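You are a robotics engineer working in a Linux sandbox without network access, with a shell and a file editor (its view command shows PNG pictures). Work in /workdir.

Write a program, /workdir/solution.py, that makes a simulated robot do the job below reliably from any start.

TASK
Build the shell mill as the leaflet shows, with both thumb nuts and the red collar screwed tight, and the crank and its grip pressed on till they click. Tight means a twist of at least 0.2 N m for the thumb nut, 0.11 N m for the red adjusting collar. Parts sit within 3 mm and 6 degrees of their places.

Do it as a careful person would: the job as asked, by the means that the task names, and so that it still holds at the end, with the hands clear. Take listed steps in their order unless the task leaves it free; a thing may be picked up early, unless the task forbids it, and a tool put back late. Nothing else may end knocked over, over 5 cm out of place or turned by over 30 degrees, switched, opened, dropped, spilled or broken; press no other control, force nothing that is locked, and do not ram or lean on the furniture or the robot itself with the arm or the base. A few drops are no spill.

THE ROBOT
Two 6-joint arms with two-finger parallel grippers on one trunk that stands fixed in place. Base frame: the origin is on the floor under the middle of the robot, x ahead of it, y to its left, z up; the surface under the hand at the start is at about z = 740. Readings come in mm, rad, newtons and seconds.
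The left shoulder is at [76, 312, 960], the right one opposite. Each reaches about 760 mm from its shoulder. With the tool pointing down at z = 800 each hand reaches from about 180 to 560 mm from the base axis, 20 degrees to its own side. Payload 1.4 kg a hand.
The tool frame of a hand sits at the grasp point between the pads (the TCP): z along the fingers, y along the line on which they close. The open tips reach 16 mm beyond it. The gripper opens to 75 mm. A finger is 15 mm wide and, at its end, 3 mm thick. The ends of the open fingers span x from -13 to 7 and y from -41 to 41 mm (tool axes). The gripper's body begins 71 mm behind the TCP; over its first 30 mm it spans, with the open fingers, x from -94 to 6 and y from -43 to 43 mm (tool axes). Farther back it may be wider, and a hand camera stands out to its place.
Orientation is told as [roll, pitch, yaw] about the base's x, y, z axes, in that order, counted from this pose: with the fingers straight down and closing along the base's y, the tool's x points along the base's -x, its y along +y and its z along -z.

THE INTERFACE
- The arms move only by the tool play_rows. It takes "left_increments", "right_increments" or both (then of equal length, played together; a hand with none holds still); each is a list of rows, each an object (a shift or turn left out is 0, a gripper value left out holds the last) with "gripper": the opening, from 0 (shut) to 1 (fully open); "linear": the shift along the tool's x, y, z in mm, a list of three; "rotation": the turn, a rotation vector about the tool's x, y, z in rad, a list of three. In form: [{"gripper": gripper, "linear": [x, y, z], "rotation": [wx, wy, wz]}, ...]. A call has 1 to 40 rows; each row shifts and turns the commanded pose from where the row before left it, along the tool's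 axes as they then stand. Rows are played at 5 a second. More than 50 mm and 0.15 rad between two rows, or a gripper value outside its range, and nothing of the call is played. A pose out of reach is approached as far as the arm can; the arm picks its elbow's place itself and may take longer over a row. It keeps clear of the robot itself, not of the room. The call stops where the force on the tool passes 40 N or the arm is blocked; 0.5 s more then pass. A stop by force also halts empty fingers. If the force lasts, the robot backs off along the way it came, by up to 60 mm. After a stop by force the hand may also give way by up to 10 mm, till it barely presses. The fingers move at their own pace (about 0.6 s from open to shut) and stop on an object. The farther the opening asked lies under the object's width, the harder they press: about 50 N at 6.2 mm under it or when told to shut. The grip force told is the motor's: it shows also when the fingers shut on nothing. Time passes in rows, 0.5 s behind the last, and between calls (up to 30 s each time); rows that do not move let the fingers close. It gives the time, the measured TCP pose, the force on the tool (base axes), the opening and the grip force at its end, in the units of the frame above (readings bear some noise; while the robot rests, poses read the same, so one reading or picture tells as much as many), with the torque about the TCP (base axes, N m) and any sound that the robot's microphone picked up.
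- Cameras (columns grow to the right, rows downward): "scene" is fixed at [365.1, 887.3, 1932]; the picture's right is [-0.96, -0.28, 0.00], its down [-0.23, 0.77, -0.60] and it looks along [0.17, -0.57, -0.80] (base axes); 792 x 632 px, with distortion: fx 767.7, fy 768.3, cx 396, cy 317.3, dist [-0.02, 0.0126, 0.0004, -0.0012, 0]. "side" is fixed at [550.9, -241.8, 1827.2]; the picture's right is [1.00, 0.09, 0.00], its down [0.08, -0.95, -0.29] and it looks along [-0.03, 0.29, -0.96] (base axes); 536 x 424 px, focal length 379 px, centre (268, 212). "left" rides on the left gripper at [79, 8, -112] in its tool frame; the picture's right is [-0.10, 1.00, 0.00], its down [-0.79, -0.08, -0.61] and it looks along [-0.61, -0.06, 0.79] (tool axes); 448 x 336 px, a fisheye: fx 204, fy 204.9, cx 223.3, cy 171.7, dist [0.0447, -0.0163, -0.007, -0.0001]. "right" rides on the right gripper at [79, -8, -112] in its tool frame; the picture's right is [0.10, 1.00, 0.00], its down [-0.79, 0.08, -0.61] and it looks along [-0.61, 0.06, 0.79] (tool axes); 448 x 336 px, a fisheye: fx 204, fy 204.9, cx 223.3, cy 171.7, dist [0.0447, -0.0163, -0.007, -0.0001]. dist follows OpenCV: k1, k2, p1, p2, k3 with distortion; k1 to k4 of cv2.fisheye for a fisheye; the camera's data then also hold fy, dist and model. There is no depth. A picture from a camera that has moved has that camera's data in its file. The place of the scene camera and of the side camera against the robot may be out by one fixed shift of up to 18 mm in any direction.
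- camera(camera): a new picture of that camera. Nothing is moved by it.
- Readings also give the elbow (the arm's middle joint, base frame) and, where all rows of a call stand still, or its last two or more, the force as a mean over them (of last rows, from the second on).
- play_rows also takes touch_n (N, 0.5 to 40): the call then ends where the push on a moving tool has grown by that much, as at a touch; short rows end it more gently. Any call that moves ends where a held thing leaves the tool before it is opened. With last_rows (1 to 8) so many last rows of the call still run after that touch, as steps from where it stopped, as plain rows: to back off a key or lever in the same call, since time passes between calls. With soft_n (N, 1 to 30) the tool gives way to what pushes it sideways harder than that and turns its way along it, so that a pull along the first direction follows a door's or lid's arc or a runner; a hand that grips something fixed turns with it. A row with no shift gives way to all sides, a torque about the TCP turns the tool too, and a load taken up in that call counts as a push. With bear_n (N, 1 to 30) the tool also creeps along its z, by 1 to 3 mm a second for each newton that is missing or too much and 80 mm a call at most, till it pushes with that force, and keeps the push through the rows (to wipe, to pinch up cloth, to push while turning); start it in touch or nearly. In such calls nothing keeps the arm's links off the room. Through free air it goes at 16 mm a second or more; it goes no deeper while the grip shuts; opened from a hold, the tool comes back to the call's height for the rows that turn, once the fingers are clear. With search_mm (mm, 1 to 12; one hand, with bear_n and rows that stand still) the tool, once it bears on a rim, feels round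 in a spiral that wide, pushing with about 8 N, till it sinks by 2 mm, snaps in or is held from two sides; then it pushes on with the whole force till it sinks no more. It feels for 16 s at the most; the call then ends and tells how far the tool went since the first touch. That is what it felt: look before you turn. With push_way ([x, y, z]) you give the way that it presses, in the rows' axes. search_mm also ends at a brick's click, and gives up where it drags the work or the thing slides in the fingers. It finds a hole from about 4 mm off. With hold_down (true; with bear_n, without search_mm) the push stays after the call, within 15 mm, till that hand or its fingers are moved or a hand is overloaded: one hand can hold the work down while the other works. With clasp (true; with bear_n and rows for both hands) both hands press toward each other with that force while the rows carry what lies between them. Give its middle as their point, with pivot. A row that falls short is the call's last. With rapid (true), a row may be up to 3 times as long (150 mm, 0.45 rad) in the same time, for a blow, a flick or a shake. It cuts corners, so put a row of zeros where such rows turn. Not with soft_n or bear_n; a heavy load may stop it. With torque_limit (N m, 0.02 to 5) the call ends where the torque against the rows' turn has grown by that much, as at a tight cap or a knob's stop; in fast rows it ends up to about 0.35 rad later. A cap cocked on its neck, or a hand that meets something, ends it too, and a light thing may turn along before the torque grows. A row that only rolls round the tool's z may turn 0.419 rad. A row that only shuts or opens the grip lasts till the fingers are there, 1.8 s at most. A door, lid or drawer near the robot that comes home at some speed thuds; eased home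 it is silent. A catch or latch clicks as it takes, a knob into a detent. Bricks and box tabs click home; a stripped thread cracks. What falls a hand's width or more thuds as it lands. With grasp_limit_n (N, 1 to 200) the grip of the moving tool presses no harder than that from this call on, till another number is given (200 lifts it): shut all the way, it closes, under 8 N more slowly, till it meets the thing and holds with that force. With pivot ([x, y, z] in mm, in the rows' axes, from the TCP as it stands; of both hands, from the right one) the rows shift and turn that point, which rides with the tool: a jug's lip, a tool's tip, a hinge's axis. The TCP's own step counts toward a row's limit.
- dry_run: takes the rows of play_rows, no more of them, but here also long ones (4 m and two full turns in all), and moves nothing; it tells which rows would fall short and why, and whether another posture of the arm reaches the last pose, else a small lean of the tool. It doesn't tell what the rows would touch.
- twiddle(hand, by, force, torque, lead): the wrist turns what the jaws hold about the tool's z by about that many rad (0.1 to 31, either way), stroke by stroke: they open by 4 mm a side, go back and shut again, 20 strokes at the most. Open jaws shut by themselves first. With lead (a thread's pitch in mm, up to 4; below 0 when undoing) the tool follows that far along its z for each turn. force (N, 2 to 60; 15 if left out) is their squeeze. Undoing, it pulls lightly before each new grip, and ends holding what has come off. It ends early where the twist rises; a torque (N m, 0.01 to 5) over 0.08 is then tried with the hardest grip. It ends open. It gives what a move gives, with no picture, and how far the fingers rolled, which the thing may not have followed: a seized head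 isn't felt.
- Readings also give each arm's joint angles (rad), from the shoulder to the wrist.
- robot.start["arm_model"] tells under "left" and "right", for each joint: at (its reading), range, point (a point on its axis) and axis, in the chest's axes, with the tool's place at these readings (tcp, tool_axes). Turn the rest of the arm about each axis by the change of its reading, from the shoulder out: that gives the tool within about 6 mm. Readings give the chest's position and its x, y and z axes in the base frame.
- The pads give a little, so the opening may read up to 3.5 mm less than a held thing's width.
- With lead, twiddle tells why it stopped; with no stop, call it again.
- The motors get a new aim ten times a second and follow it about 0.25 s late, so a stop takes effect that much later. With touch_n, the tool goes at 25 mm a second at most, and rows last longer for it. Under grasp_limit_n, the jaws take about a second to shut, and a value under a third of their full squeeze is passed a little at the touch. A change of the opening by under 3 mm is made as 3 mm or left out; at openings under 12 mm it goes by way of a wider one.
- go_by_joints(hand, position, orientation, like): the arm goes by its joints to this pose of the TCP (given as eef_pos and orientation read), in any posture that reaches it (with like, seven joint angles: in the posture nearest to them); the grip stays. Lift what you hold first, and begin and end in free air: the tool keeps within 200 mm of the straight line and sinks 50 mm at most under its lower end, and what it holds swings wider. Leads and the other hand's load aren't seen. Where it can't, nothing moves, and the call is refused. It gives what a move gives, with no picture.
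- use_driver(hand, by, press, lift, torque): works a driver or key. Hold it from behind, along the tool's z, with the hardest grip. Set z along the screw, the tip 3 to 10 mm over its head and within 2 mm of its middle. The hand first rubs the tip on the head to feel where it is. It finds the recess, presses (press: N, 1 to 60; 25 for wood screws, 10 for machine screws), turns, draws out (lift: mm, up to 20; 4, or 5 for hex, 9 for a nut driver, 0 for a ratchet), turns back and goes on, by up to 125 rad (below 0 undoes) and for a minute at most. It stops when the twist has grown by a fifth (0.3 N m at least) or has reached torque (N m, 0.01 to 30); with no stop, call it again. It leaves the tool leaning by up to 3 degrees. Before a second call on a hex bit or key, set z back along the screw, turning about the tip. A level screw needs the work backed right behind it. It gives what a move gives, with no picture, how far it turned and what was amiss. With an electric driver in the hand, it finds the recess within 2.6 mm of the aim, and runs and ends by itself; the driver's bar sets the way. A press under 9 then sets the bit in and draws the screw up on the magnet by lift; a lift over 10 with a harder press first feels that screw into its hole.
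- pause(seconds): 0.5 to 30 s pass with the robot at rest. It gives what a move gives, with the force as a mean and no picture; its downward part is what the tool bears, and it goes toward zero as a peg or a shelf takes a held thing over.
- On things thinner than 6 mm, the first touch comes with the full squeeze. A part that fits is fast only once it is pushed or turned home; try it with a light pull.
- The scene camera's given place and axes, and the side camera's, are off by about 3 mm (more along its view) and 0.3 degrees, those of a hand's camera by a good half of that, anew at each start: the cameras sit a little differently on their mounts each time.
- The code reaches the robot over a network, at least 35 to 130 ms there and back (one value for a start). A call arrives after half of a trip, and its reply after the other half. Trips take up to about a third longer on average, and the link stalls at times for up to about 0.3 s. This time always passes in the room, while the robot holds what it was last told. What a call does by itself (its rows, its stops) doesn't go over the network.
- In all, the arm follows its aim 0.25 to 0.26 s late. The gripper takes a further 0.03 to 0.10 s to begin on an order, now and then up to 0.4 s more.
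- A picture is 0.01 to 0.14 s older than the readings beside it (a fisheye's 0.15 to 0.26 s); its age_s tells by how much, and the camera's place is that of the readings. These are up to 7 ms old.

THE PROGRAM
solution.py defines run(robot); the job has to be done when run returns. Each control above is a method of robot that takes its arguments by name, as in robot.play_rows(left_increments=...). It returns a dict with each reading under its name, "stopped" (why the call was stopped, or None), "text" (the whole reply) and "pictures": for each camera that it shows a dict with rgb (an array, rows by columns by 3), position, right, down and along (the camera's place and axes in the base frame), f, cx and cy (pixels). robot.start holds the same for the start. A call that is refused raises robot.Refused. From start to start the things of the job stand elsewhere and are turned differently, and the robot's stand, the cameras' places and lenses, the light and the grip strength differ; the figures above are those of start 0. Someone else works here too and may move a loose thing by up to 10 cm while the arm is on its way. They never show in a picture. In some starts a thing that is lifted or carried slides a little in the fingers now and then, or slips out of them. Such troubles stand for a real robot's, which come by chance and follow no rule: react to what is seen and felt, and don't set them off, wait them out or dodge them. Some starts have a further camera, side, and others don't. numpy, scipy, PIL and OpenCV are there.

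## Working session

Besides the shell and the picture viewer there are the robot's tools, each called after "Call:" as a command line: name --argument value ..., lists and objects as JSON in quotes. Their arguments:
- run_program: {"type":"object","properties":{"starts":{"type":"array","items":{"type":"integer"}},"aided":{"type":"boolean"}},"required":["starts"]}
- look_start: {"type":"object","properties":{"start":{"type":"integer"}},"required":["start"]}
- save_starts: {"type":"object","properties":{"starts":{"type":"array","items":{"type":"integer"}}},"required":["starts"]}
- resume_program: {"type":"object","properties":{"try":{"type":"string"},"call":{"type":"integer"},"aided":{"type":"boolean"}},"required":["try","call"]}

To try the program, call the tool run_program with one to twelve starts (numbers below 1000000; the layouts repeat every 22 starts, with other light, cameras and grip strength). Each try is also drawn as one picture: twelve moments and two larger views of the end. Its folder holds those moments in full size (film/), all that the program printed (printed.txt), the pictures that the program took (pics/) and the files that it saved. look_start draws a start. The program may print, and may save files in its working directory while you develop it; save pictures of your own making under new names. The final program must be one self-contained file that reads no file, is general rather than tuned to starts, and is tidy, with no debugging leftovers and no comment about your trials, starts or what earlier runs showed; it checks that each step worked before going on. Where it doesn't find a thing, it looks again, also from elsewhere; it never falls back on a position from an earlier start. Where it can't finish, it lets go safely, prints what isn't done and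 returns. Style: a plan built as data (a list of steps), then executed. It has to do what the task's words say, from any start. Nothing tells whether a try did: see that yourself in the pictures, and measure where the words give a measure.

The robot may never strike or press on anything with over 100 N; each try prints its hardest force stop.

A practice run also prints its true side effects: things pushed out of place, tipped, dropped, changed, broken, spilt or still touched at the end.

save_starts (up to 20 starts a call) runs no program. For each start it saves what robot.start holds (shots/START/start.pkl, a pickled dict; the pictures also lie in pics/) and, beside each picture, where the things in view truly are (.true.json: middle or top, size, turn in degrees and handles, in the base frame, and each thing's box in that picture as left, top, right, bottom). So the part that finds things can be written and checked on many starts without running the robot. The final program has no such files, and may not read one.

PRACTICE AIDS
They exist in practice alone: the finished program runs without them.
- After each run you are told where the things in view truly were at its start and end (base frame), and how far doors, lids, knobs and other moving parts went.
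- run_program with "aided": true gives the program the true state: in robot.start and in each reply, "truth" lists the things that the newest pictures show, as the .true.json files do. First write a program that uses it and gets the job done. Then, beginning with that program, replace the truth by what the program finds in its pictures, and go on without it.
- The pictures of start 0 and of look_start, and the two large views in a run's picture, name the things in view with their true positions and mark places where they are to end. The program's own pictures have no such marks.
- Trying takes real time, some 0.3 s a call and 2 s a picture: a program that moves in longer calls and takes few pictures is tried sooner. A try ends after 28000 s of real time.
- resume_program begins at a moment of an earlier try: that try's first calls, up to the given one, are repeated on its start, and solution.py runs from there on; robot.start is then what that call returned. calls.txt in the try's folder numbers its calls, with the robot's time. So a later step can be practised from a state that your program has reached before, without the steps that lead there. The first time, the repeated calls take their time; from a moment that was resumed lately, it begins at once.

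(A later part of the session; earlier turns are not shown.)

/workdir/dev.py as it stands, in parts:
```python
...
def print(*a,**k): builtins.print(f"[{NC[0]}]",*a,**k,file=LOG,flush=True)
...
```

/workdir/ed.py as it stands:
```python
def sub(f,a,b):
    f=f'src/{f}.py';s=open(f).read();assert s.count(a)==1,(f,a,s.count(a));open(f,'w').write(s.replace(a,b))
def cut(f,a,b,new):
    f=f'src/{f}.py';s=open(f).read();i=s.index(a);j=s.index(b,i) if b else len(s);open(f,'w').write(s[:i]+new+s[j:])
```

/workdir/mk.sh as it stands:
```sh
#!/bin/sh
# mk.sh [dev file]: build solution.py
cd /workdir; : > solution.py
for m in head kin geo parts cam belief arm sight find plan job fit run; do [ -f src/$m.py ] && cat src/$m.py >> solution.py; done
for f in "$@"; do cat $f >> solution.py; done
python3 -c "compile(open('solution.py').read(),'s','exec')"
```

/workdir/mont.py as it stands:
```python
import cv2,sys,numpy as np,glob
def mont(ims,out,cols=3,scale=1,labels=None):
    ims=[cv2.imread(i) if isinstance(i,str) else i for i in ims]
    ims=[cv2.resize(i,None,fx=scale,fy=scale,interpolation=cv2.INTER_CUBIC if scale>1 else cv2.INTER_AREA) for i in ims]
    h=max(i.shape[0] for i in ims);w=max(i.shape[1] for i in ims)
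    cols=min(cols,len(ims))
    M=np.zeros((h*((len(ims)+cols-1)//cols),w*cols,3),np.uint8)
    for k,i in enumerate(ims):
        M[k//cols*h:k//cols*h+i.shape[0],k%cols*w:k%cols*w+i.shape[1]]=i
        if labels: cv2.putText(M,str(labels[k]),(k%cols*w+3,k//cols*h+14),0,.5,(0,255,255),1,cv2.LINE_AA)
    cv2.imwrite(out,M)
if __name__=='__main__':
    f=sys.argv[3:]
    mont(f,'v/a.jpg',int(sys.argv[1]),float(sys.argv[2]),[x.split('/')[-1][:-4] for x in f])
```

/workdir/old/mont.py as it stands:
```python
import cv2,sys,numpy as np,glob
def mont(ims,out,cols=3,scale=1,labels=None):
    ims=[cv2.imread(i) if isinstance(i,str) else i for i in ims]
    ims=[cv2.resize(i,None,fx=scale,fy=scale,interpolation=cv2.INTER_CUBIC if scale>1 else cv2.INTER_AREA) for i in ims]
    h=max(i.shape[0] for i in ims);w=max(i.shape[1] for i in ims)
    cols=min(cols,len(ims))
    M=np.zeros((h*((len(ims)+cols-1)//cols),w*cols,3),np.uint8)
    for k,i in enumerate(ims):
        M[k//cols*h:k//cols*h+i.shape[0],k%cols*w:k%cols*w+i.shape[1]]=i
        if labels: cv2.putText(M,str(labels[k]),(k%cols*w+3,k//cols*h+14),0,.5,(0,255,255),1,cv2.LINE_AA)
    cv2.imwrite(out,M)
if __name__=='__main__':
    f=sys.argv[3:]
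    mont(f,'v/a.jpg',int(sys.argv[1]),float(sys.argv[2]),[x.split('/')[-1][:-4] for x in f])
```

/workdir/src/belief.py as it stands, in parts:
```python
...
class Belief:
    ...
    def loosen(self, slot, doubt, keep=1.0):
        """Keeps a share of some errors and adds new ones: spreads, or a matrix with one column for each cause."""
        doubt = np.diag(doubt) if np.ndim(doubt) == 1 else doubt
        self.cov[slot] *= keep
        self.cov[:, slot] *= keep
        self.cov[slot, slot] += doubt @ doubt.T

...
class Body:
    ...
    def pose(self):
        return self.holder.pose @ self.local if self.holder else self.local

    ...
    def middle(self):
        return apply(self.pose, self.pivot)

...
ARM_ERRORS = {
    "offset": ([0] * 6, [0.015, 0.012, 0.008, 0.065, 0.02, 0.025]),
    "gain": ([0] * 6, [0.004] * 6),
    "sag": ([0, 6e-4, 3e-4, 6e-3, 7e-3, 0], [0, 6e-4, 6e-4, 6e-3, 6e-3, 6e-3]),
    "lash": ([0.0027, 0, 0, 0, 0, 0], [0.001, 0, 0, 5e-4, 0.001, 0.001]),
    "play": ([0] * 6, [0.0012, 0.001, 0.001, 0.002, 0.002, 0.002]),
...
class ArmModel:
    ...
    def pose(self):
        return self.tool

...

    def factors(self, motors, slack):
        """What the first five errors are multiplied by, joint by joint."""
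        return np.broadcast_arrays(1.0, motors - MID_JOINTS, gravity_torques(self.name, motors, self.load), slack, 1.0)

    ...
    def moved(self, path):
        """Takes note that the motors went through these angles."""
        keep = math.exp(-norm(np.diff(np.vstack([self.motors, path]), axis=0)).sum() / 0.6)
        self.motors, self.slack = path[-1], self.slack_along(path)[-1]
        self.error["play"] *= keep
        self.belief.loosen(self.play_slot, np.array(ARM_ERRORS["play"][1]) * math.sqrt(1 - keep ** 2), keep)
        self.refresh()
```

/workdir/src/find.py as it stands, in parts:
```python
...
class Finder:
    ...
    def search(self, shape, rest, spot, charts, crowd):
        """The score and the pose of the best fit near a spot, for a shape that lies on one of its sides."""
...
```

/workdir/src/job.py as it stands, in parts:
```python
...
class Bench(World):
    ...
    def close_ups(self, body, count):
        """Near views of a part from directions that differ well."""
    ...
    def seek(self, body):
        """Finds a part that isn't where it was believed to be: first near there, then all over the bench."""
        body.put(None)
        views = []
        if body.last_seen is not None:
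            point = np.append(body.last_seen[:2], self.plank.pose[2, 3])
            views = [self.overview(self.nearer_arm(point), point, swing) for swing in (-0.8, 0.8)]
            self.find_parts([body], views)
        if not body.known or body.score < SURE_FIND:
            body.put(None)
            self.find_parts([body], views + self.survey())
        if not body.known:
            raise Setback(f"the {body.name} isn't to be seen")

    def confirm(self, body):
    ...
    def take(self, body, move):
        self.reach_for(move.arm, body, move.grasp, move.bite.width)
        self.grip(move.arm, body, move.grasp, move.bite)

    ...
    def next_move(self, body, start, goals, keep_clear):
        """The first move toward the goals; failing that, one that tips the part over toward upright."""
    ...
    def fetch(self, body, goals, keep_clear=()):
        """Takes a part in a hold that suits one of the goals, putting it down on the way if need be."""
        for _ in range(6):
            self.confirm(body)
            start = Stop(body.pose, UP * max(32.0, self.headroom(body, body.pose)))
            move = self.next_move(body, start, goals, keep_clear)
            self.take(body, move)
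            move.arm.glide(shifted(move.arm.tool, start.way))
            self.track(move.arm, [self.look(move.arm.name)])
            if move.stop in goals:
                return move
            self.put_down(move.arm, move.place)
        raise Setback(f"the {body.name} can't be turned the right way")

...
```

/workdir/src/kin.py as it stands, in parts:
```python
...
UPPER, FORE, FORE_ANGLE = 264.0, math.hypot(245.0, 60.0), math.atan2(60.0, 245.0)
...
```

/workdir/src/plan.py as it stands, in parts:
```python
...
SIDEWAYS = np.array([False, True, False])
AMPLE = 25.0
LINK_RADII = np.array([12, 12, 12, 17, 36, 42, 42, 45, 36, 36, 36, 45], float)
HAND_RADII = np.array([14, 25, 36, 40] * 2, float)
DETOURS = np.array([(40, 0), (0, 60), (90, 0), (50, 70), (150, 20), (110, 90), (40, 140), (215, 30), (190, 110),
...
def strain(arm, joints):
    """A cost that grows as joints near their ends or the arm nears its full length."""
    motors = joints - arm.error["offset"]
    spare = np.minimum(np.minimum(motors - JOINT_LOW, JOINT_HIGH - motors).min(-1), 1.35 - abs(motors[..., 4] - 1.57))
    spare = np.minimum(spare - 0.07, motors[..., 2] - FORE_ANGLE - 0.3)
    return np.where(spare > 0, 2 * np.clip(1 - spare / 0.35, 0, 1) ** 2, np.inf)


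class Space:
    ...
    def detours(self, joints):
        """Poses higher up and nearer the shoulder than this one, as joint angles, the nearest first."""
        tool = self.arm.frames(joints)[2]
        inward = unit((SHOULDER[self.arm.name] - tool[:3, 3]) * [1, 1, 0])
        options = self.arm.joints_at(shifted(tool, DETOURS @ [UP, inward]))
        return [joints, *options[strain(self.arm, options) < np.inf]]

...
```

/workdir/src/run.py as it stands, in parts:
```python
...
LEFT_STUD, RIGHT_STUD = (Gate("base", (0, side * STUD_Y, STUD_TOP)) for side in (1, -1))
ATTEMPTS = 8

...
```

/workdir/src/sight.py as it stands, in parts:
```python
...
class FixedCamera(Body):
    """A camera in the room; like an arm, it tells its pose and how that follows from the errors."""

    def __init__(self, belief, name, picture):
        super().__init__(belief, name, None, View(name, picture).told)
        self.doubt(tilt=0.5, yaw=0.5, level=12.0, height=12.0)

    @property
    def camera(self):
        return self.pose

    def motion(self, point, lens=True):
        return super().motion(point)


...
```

```bash
cd /workdir && python3 - <<'E'
from ed import *
sub('plan','''    spare = np.minimum(spare - 0.07, motors[..., 2] - FORE_ANGLE - 0.3)
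    return np.where(spare > 0, 2 * np.clip(1 - spare / 0.35, 0, 1) ** 2, np.inf)
''','''    elbow = motors[..., 2] - FORE_ANGLE - 0.3
    spare, unsure = np.minimum(spare - 0.07, elbow), elbow < 3 * arm.wrist_offset
    return np.where(spare > 0, 2 * np.clip(1 - spare / 0.35, 0, 1) ** 2 + OVERSTRETCH * unsure, np.inf)
''')
sub('plan','AMPLE = 25.0\n','AMPLE = 25.0\nOVERSTRETCH = 6.0  # the cost of an arm so straight that its readings mislead\n')
sub('plan','options[strain(self.arm, options) < np.inf]','options[strain(self.arm, options) < OVERSTRETCH]')
sub('belief','''    def factors(self, motors, slack):''','''    @property
    def wrist_offset(self):
        """The larger this is, the farther a nearly straight arm falls short of its readings."""
        return abs(self.error["offset"][3])

    def factors(self, motors, slack):''')
sub('belief','''        self.belief.loosen(self.play_slot, np.array(ARM_ERRORS["play"][1]) * math.sqrt(1 - keep ** 2), keep)
''','''        fold = 0.03 * self.wrist_offset / max(self.motors[2] - FORE_ANGLE, 0.3) ** 3
        causes = np.column_stack([np.diag(ARM_ERRORS["play"][1]), fold * np.array([0, -1, 2, -1, 0, 0])])
        self.belief.loosen(self.play_slot, causes * math.sqrt(1 - keep ** 2), keep)
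''')
E
cat runs/040_start1011/printed.txt; P=runs/040_start1011/pics; python3 mont.py 6 0.6 $(ls $P/*.png | sort -t/ -k4 -n | sed -n '56,85p')
```

```text
Setback: no grasp brings the foot to its place
Setback: no grasp brings the foot to its place
Setback: no grasp brings the foot to its place
Setback: no grasp brings the foot to its place
Setback: no grasp brings the foot to its place
Setback: the grip has swung aside
The mill is built.
```

View /workdir/v/a.jpg

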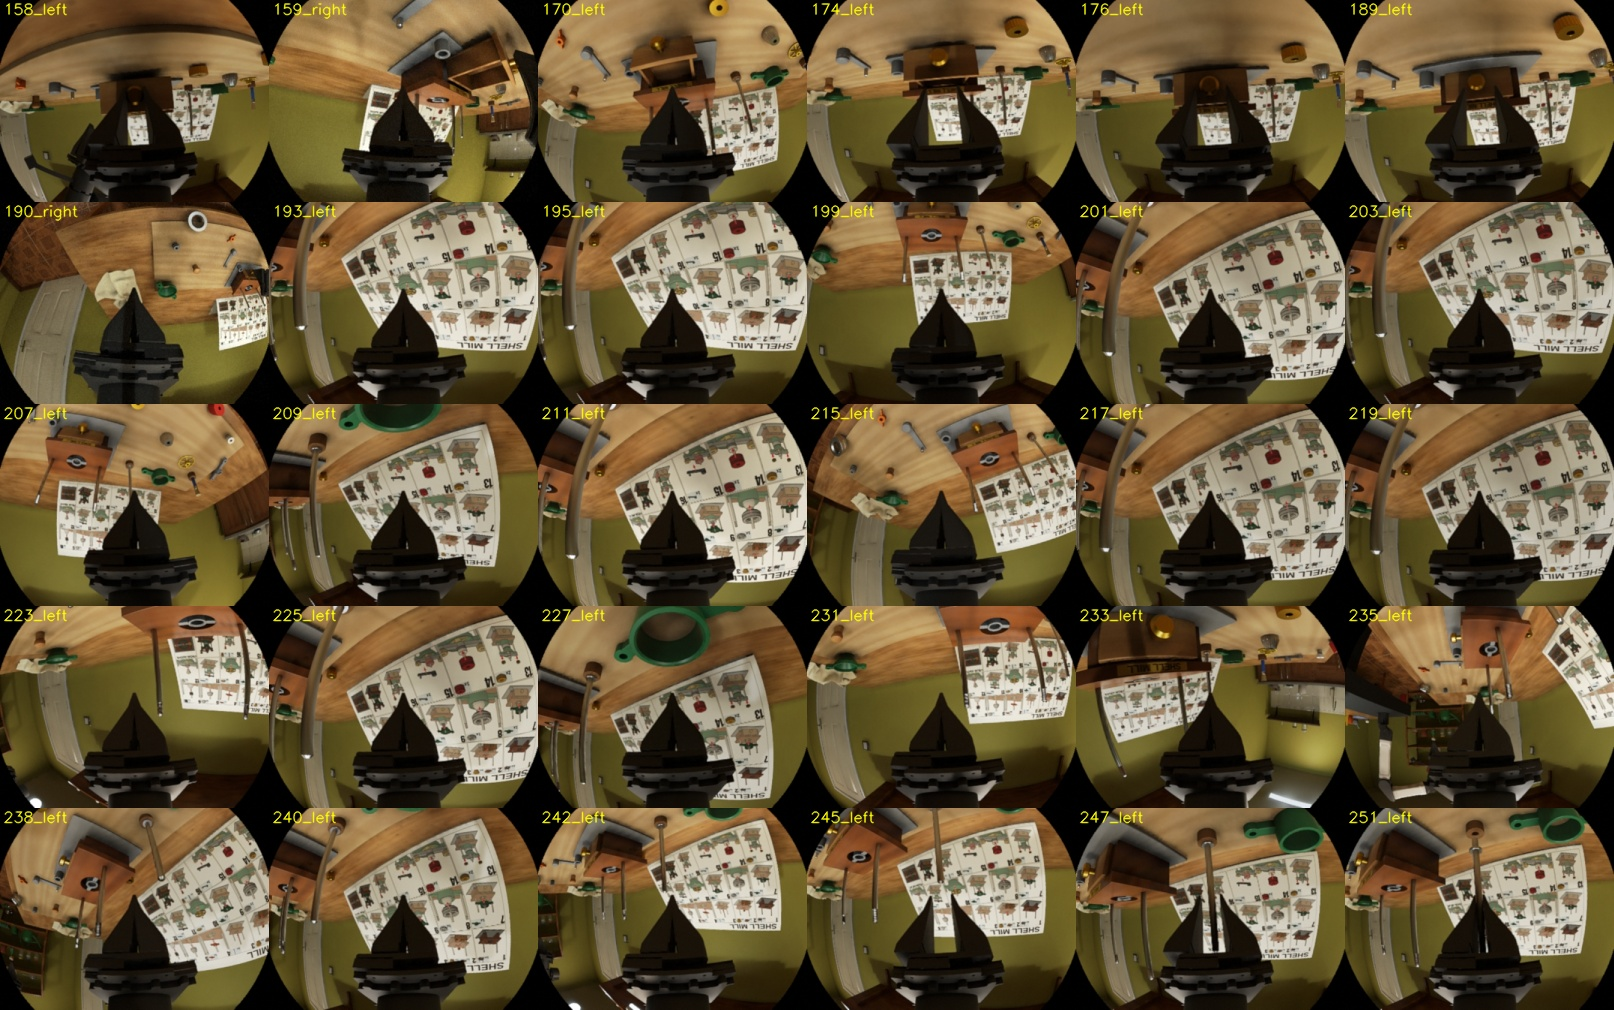

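```bash
cd /workdir && cat runs/036_*/log.txt runs/038_*/log.txt | python3 -c "
import sys,re,collections,numpy as np
D=collections.defaultdict(list);H=[]
for l in sys.stdin:
    m=re.search(r'confirm (.*) ([\d.]+)$',l)
    if m: D[m[1].split()[-1]].append(float(m[2]))
for k,v in D.items(): print(k,len(v),np.percentile(v,[0,5,25,50,90]).round(2))
"; P=runs/040_start1007/pics; ls $P | grep png | sort -n | awk -F_ '$1>545 && $1<680' | sed 's/.png//' | tr '\n' ' '
```

```text
drawer 56 [0.02 0.34 0.37 0.42 0.5 ]
top 40 [0.01 0.2  0.74 0.8  0.87]
spindle 33 [0.58 0.64 0.72 0.75 0.8 ]
foot 52 [0.03 0.43 0.55 0.6  0.69]
sweeper 25 [0.55 0.57 0.68 0.72 0.79]
cone 23 [0.42 0.42 0.48 0.54 0.63]
worm 24 [0.3  0.37 0.44 0.52 0.58]
housing 29 [0.55 0.59 0.67 0.69 0.74]
ring 22 [0.36 0.37 0.38 0.41 0.45]
hopper 24 [0.48 0.49 0.59 0.66 0.72]
guard 23 [0.   0.48 0.76 0.79 0.81]
bridge 22 [0.53 0.54 0.61 0.66 0.76]
nut 63 [0.38 0.49 0.64 0.69 0.8 ]
collar 22 [0.66 0.67 0.72 0.76 0.8 ]
crank 25 [0.25 0.31 0.35 0.43 0.63]
brush 22 [0.33 0.37 0.5  0.53 0.6 ]
grip 31 [0.   0.1  0.4  0.54 0.66]
548_left 552_right 556_left 560_left 564_right 568_left 571_left 573_left 577_left 580_left 581_right 583_left 584_right 588_left 589_right 599_left 600_right 604_left 607_left 609_left 613_left 616_left 617_right 619_left 620_right 625_left 626_right 631_left 632_right 640_left 641_right 645_left 649_right 651_right 655_right 659_left 660_right 662_left 663_right 668_left 669_right 673_right 675_right 679_right 
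```

```bash
cd /workdir && python3 - <<'E'
from ed import *
sub('job','''            if not body.known:
                self.seek(body)
            views = self.close_ups(body, 1)''','''            if not (body.known and body.score):
                self.seek(body)
            views = self.close_ups(body, 1)''')
sub('job','''            move = self.next_move(body, start, goals, keep_clear)
            self.take(body, move)
''','''            try:
                move = self.next_move(body, start, goals, keep_clear)
                self.take(body, move)
            except Setback:
                if body.middle[2] < self.plank.pose[2, 3] + 35:
                    body.score = 0.0  # it may lie otherwise than it seemed to, so it is to be found anew
                raise
''')
sub('run','ATTEMPTS = 8','ATTEMPTS = 12')
E
cat > gs.py <<'E'
import sys,re,collections,glob,numpy as np
D=collections.defaultdict(list)
N='drawer gather foot spindle sweeper cone worm housing ring hopper guard bridge top lnut rnut lnut2 collar crank brush grip'.split()
for r in sys.argv[1:]:
  for f in sorted(glob.glob(f'runs/{r}_*/log.txt')):
    k=None
    for l in open(f):
        m=re.search(r'CHECKPOINT (\d+) ',l)
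        if m: k=N[int(m[1])];D[k].append(0)
        if 'gate miss' in l and k: D[k][-1]+=1
for k,v in D.items(): print(k,*v)
E
python3 gs.py 036 038; P=runs/040_start1005/pics;  ls $P | grep png | sort -n | awk -F_ '$1>230 && $1<400' | sed 's/.png//;s/_left/l/;s/_right/r/' | tr '\n' ' '; echo; P=runs/040_start1007/pics;  ls $P | grep png | sort -n | awk -F_ '$1>200 && $1<330' | sed 's/.png//;s/_left/l/;s/_right/r/' | tr '\n' ' '
```

```text
drawer 1 1 2 3 2 3 3 4 26 4 3 1 2 3 4 2 1 8 4 1 2 2
gather 3 2 4 0 4 4 4 0 0 0 0 3 0 0 0 4 3 0 4 0 0 2
foot 1 4 1 1 3 1 1 1 2 2 1 1 5 3 1 2 2 1 1 1 1 5
spindle 2 1 2 1 1 1 1 1 2 1 1 2 2 4 1 2 1 1 1 3 2 1
sweeper 1 5 1 1 1 3 1 1 2 2 1 2 4 2 1 3 1 1 2 3 5 2
cone 2 1 1 2 2 1 2 1 1 1 1 1 2 4 2 1 1 2 1 2 1 4
worm 1 2 2 1 1 2 4 1 1 1 1 2 1 2 2 2 3 2 2 1 2 1
housing 1 1 1 2 1 1 1 4 2 1 1 1 1 2 2 4 1 2 2 2 1 1
ring 2 1 1 1 1 1 2 1 2 1 2 1 1 1 2 2 2 3 1 1 2 2
hopper 2 2 1 2 2 1 1 2 1 1 3 1 2 3 1 3 3 1 3 1 5 3
guard 1 5 1 1 1 3 2 1 1 3 1 1 1 2 2 1 1 1 2 1 2 1
bridge 2 10 2 4 2 3 2 2 3 3 2 3 3 2 5 2 6 2 2 3 3 2
top 10 3 2 8 4 3 3 5 3 2 2 2 5 6 3 9 3 4 3 6 8 2
lnut 1 1 3 1 2 2 1 2 2 1 2 2 1 1 3 2 1 1 2 2 1 1
rnut 1 1 2 1 1 3 1 1 2 2 3 1 1 1 1 3 4 2 1 1 4 1
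lnut2 0 0 0 0 0 0 0 0 0 0 0 0 0 0 0 0 0 0 0 0 0 0
collar 5 1 1 1 2 3 2 4 2 2 2 1 1 1 2 3 3 1 1 1 4 1
crank 1 1 1 1 2 1 2 1 2 2 1 3 1 3 2 2 3 1 2 3 1 1
brush 2 3 2 2 2 1 2 3 1 4 1 2 3 2 1 2 4 3 4 1 2 3
grip 8 1 2 1 2 3 4 1 3 1 3 2 2 2 1 2 2 1 1 2 1 3
231l 232r 237r 241r 243r 248r 251r 257r 261l 265l 267l 271l 275l 276r 278l 279r 282l 284r 287l 288r 291l 292r 295l 296r 300l 301r 308l 309r 312l 313r 318l 320l 325l 329r 331r 334r 336r 342r 347l 348r 350l 351r 354l 355r 358l 359r 362l 363r 375l 376r 380l 383l 385l 390l 395l 396r 398l 399r 
201r 204r 206r 211r 214l 215r 217l 218r 222l 223r 226l 227r 231l 232r 239l 240r 244l 245r 251l 252r 257l 258r 265r 268r 273r 276r 279r 283r 287r 290r 294r 296r 300r 303l 304r 306l 307r 310l 311r 315l 316r 325l 326r 
```

```bash
cd /workdir && grep -A20 "def pass_gate" old/src_036/fit.py; grep -c run_up runs/038_start44/solution.py; P=runs/040_start1007/pics; python3 mont.py 4 1 $P/{217_left,218_right,222_left,223_right,231_left,232_right,251_left,252_right}.png
```

```text
    def pass_gate(self, arm, gate, seat, back):
        """Lines the held part up before a gate, always coming from farther back, and moves it through."""
        body = arm.held
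        for leeway in gate.leeway + np.linspace(0, 1.2, 8):
            if (body.pose - self.gate_pose(gate, seat))[:3, 3] @ back < 10:
                self.steer(arm, shifted(self.gate_pose(gate, seat), back * 16), free=False)
            self.steer(arm, shifted(self.gate_pose(gate, seat), back * 5), pace=3.0)
            self.observe(arm, gate.guide)
            place = self.gate_pose(gate, seat)
            miss = (body.pose - place)[:3, 3]
            print("  gate miss", miss, turn_vector(body.pose @ inverse(seat)) / DEGREE)  #DEV
            beyond = shifted(place, -back * min(8.0, (place - seat)[:3, 3] @ back))
            if norm(np.cross(miss, back)) < leeway and self.ease_in(arm, beyond, back, 2.0, [2.5] * (gate.guide != "spindle")):
                return
        raise Setback(f"the {body.name} doesn't go on")

    def insert(self, arm, gates, place, way, short=0.0):
        """Takes the held part along a way and through its gates to a pose, or till it is a little short of that."""
        body, back, entry, first = arm.held, unit(way), shifted(place, way), self.gate_pose(gates[0], place)
        self.carry(arm, shifted(entry, UP * 25 * (1 - back[2])))
        self.post_watcher(arm, np.array([shifted(first, 8 * back), first, shifted(place, back * short)]))
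4
```

View /workdir/v/a.jpg

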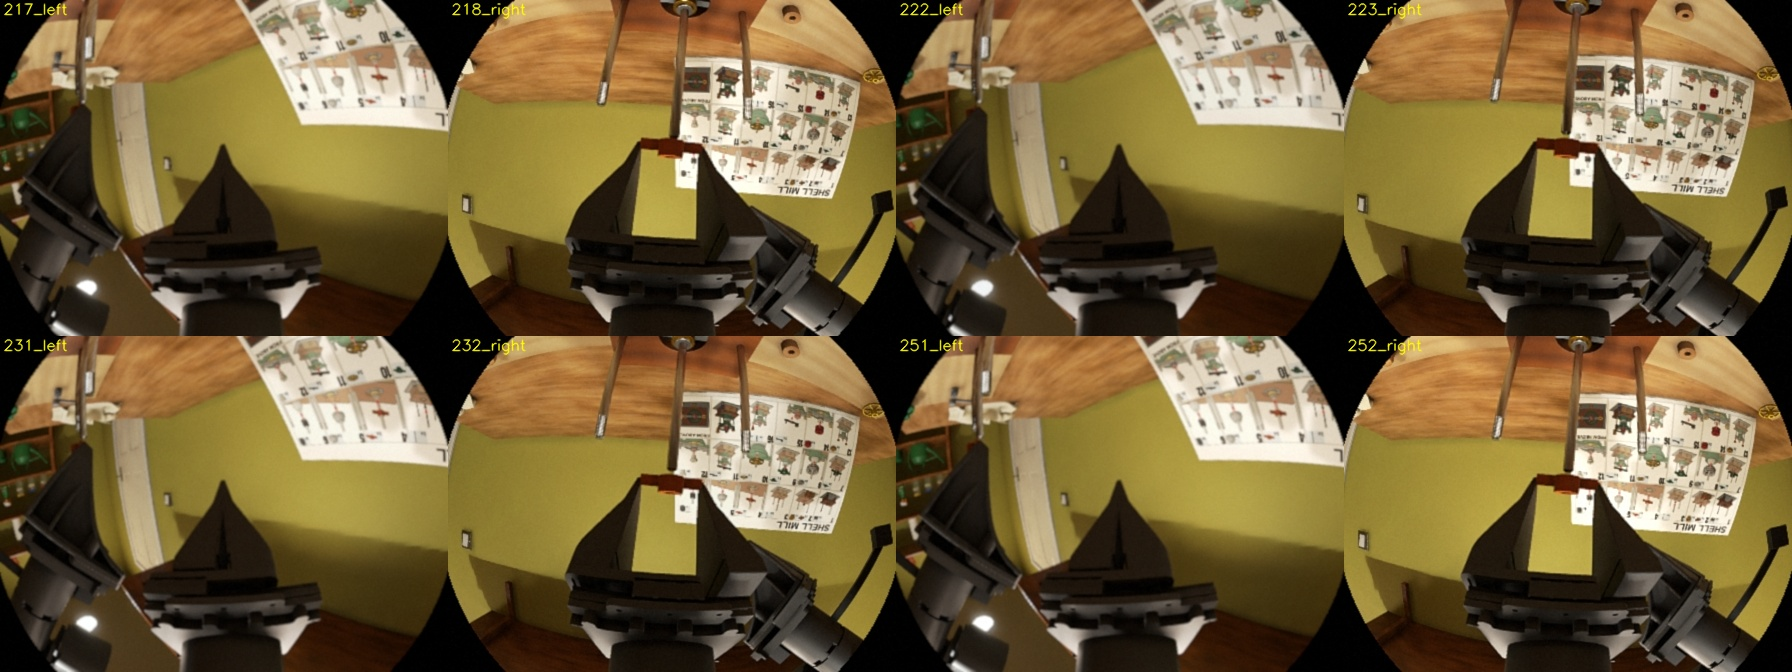

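```bash
cd /workdir && ls && cat fin.sh && ./fin.sh && python3 lint.py; wc -l solution.py src/*.py; diff old/final_a.py solution.py
```

```text
L.sh
a0.py
a1.py
a2.py
a3.py
a4.py
a5.py
a6.py
a7.py
dev.py
dv.py
e1.py
ed.py
exp1.py
exp10.py
exp11.py
exp2.py
exp3.py
exp4.py
exp5.py
exp6.py
exp7.py
exp8.py
exp9.py
f0.py
f1.py
f2.py
f3.py
f4.py
f4.sh
f5.py
f6.py
f7.py
fin.sh
g1.py
g2.py
go.sh
gs.py
lg.sh
lint.py
mk.sh
mont.py
off.py
old
ov.py
pics
plot.py
q.sh
r1.py
r2.py
r3.py
r4.py
r5.py
runs
sh.py
shots
solution.py
src
st.py
start0
t1.py
t2.py
t3.py
t4.py
t5.py
t6.py
t7.py
t8.py
t9.py
tr.py
v
#!/bin/sh
# final build
cd /workdir; ./mk.sh; python3 - <<'P'
import re
s=''.join(l for l in open('solution.py') if not l.rstrip().endswith('#DEV'))
s=re.sub(r'\n+(# -{20})',r'\n\n\n\1',s).rstrip()+'\n'
open('solution.py','w').write(s);compile(s,'s','exec');print(len(s.splitlines()),'lines')
P
2684 lines
unused local motion {'lens'}
unused local gather {'step'}
attrs never read set()
defs never used {'press', 'screw'}
globals never read set()
  2684 solution.py
   190 src/arm.py
   231 src/belief.py
   114 src/cam.py
   235 src/find.py
   485 src/fit.py
   162 src/geo.py
    23 src/head.py
   352 src/job.py
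   120 src/kin.py
   147 src/parts.py
   328 src/plan.py
    55 src/run.py
   267 src/sight.py
  5393 total
742a743,747
>     @property
>     def wrist_offset(self):
>         """The larger this is, the farther a nearly straight arm falls short of its readings."""
>         return abs(self.error["offset"][3])
> 
788c793,795
<         self.belief.loosen(self.play_slot, np.array(ARM_ERRORS["play"][1]) * math.sqrt(1 - keep ** 2), keep)
---
>         fold = 0.03 * self.wrist_offset / max(self.motors[2] - FORE_ANGLE, 0.3) ** 3
>         causes = np.column_stack([np.diag(ARM_ERRORS["play"][1]), fold * np.array([0, -1, 2, -1, 0, 0])])
>         self.belief.loosen(self.play_slot, causes * math.sqrt(1 - keep ** 2), keep)
1488a1496
> OVERSTRETCH = 6.0  # the cost of an arm so straight that its readings mislead
1519,1520c1527,1529
<     spare = np.minimum(spare - 0.07, motors[..., 2] - FORE_ANGLE - 0.3)
<     return np.where(spare > 0, 2 * np.clip(1 - spare / 0.35, 0, 1) ** 2, np.inf)
---
>     elbow = motors[..., 2] - FORE_ANGLE - 0.3
>     spare, unsure = np.minimum(spare - 0.07, elbow), elbow < 3 * arm.wrist_offset
>     return np.where(spare > 0, 2 * np.clip(1 - spare / 0.35, 0, 1) ** 2 + OVERSTRETCH * unsure, np.inf)
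1602c1611
<         return [joints, *options[strain(self.arm, options) < np.inf]]
---
>         return [joints, *options[strain(self.arm, options) < OVERSTRETCH]]
1909,1910c1918,1919
<     def find_parts(self, bodies, views):
<         """Finds parts in views, and looks closer at those that are unclear or don't stand upright."""
---
>     def find_parts(self, bodies, views, sure=np.inf):
>         """Finds parts in views, and looks closer at all but those that stand upright and score as sure."""
1916c1925
<             bodies = [body for body in bodies if not body.known or body.score < SURE_FIND or lean_of(body.pose) > 8]
---
>             bodies = [body for body in bodies if not body.known or body.score < sure or lean_of(body.pose) > 8]
1927c1936
<         self.find_parts([body for body in self.parts.values() if not body.known], views)
---
>         self.find_parts([body for body in self.parts.values() if not body.known], views, SURE_FIND)
1964c1973
<             if not body.known:
---
>             if not (body.known and body.score):
2119,2120c2128,2134
<             move = self.next_move(body, start, goals, keep_clear)
<             self.take(body, move)
---
>             try:
>                 move = self.next_move(body, start, goals, keep_clear)
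>                 self.take(body, move)
>             except Setback:
>                 if body.middle[2] < self.plank.pose[2, 3] + 35:
>                     body.score = 0.0  # it may lie otherwise than it seemed to, so it is to be found anew
>                 raise
2625c2639
< ATTEMPTS = 8
---
> ATTEMPTS = 12
```

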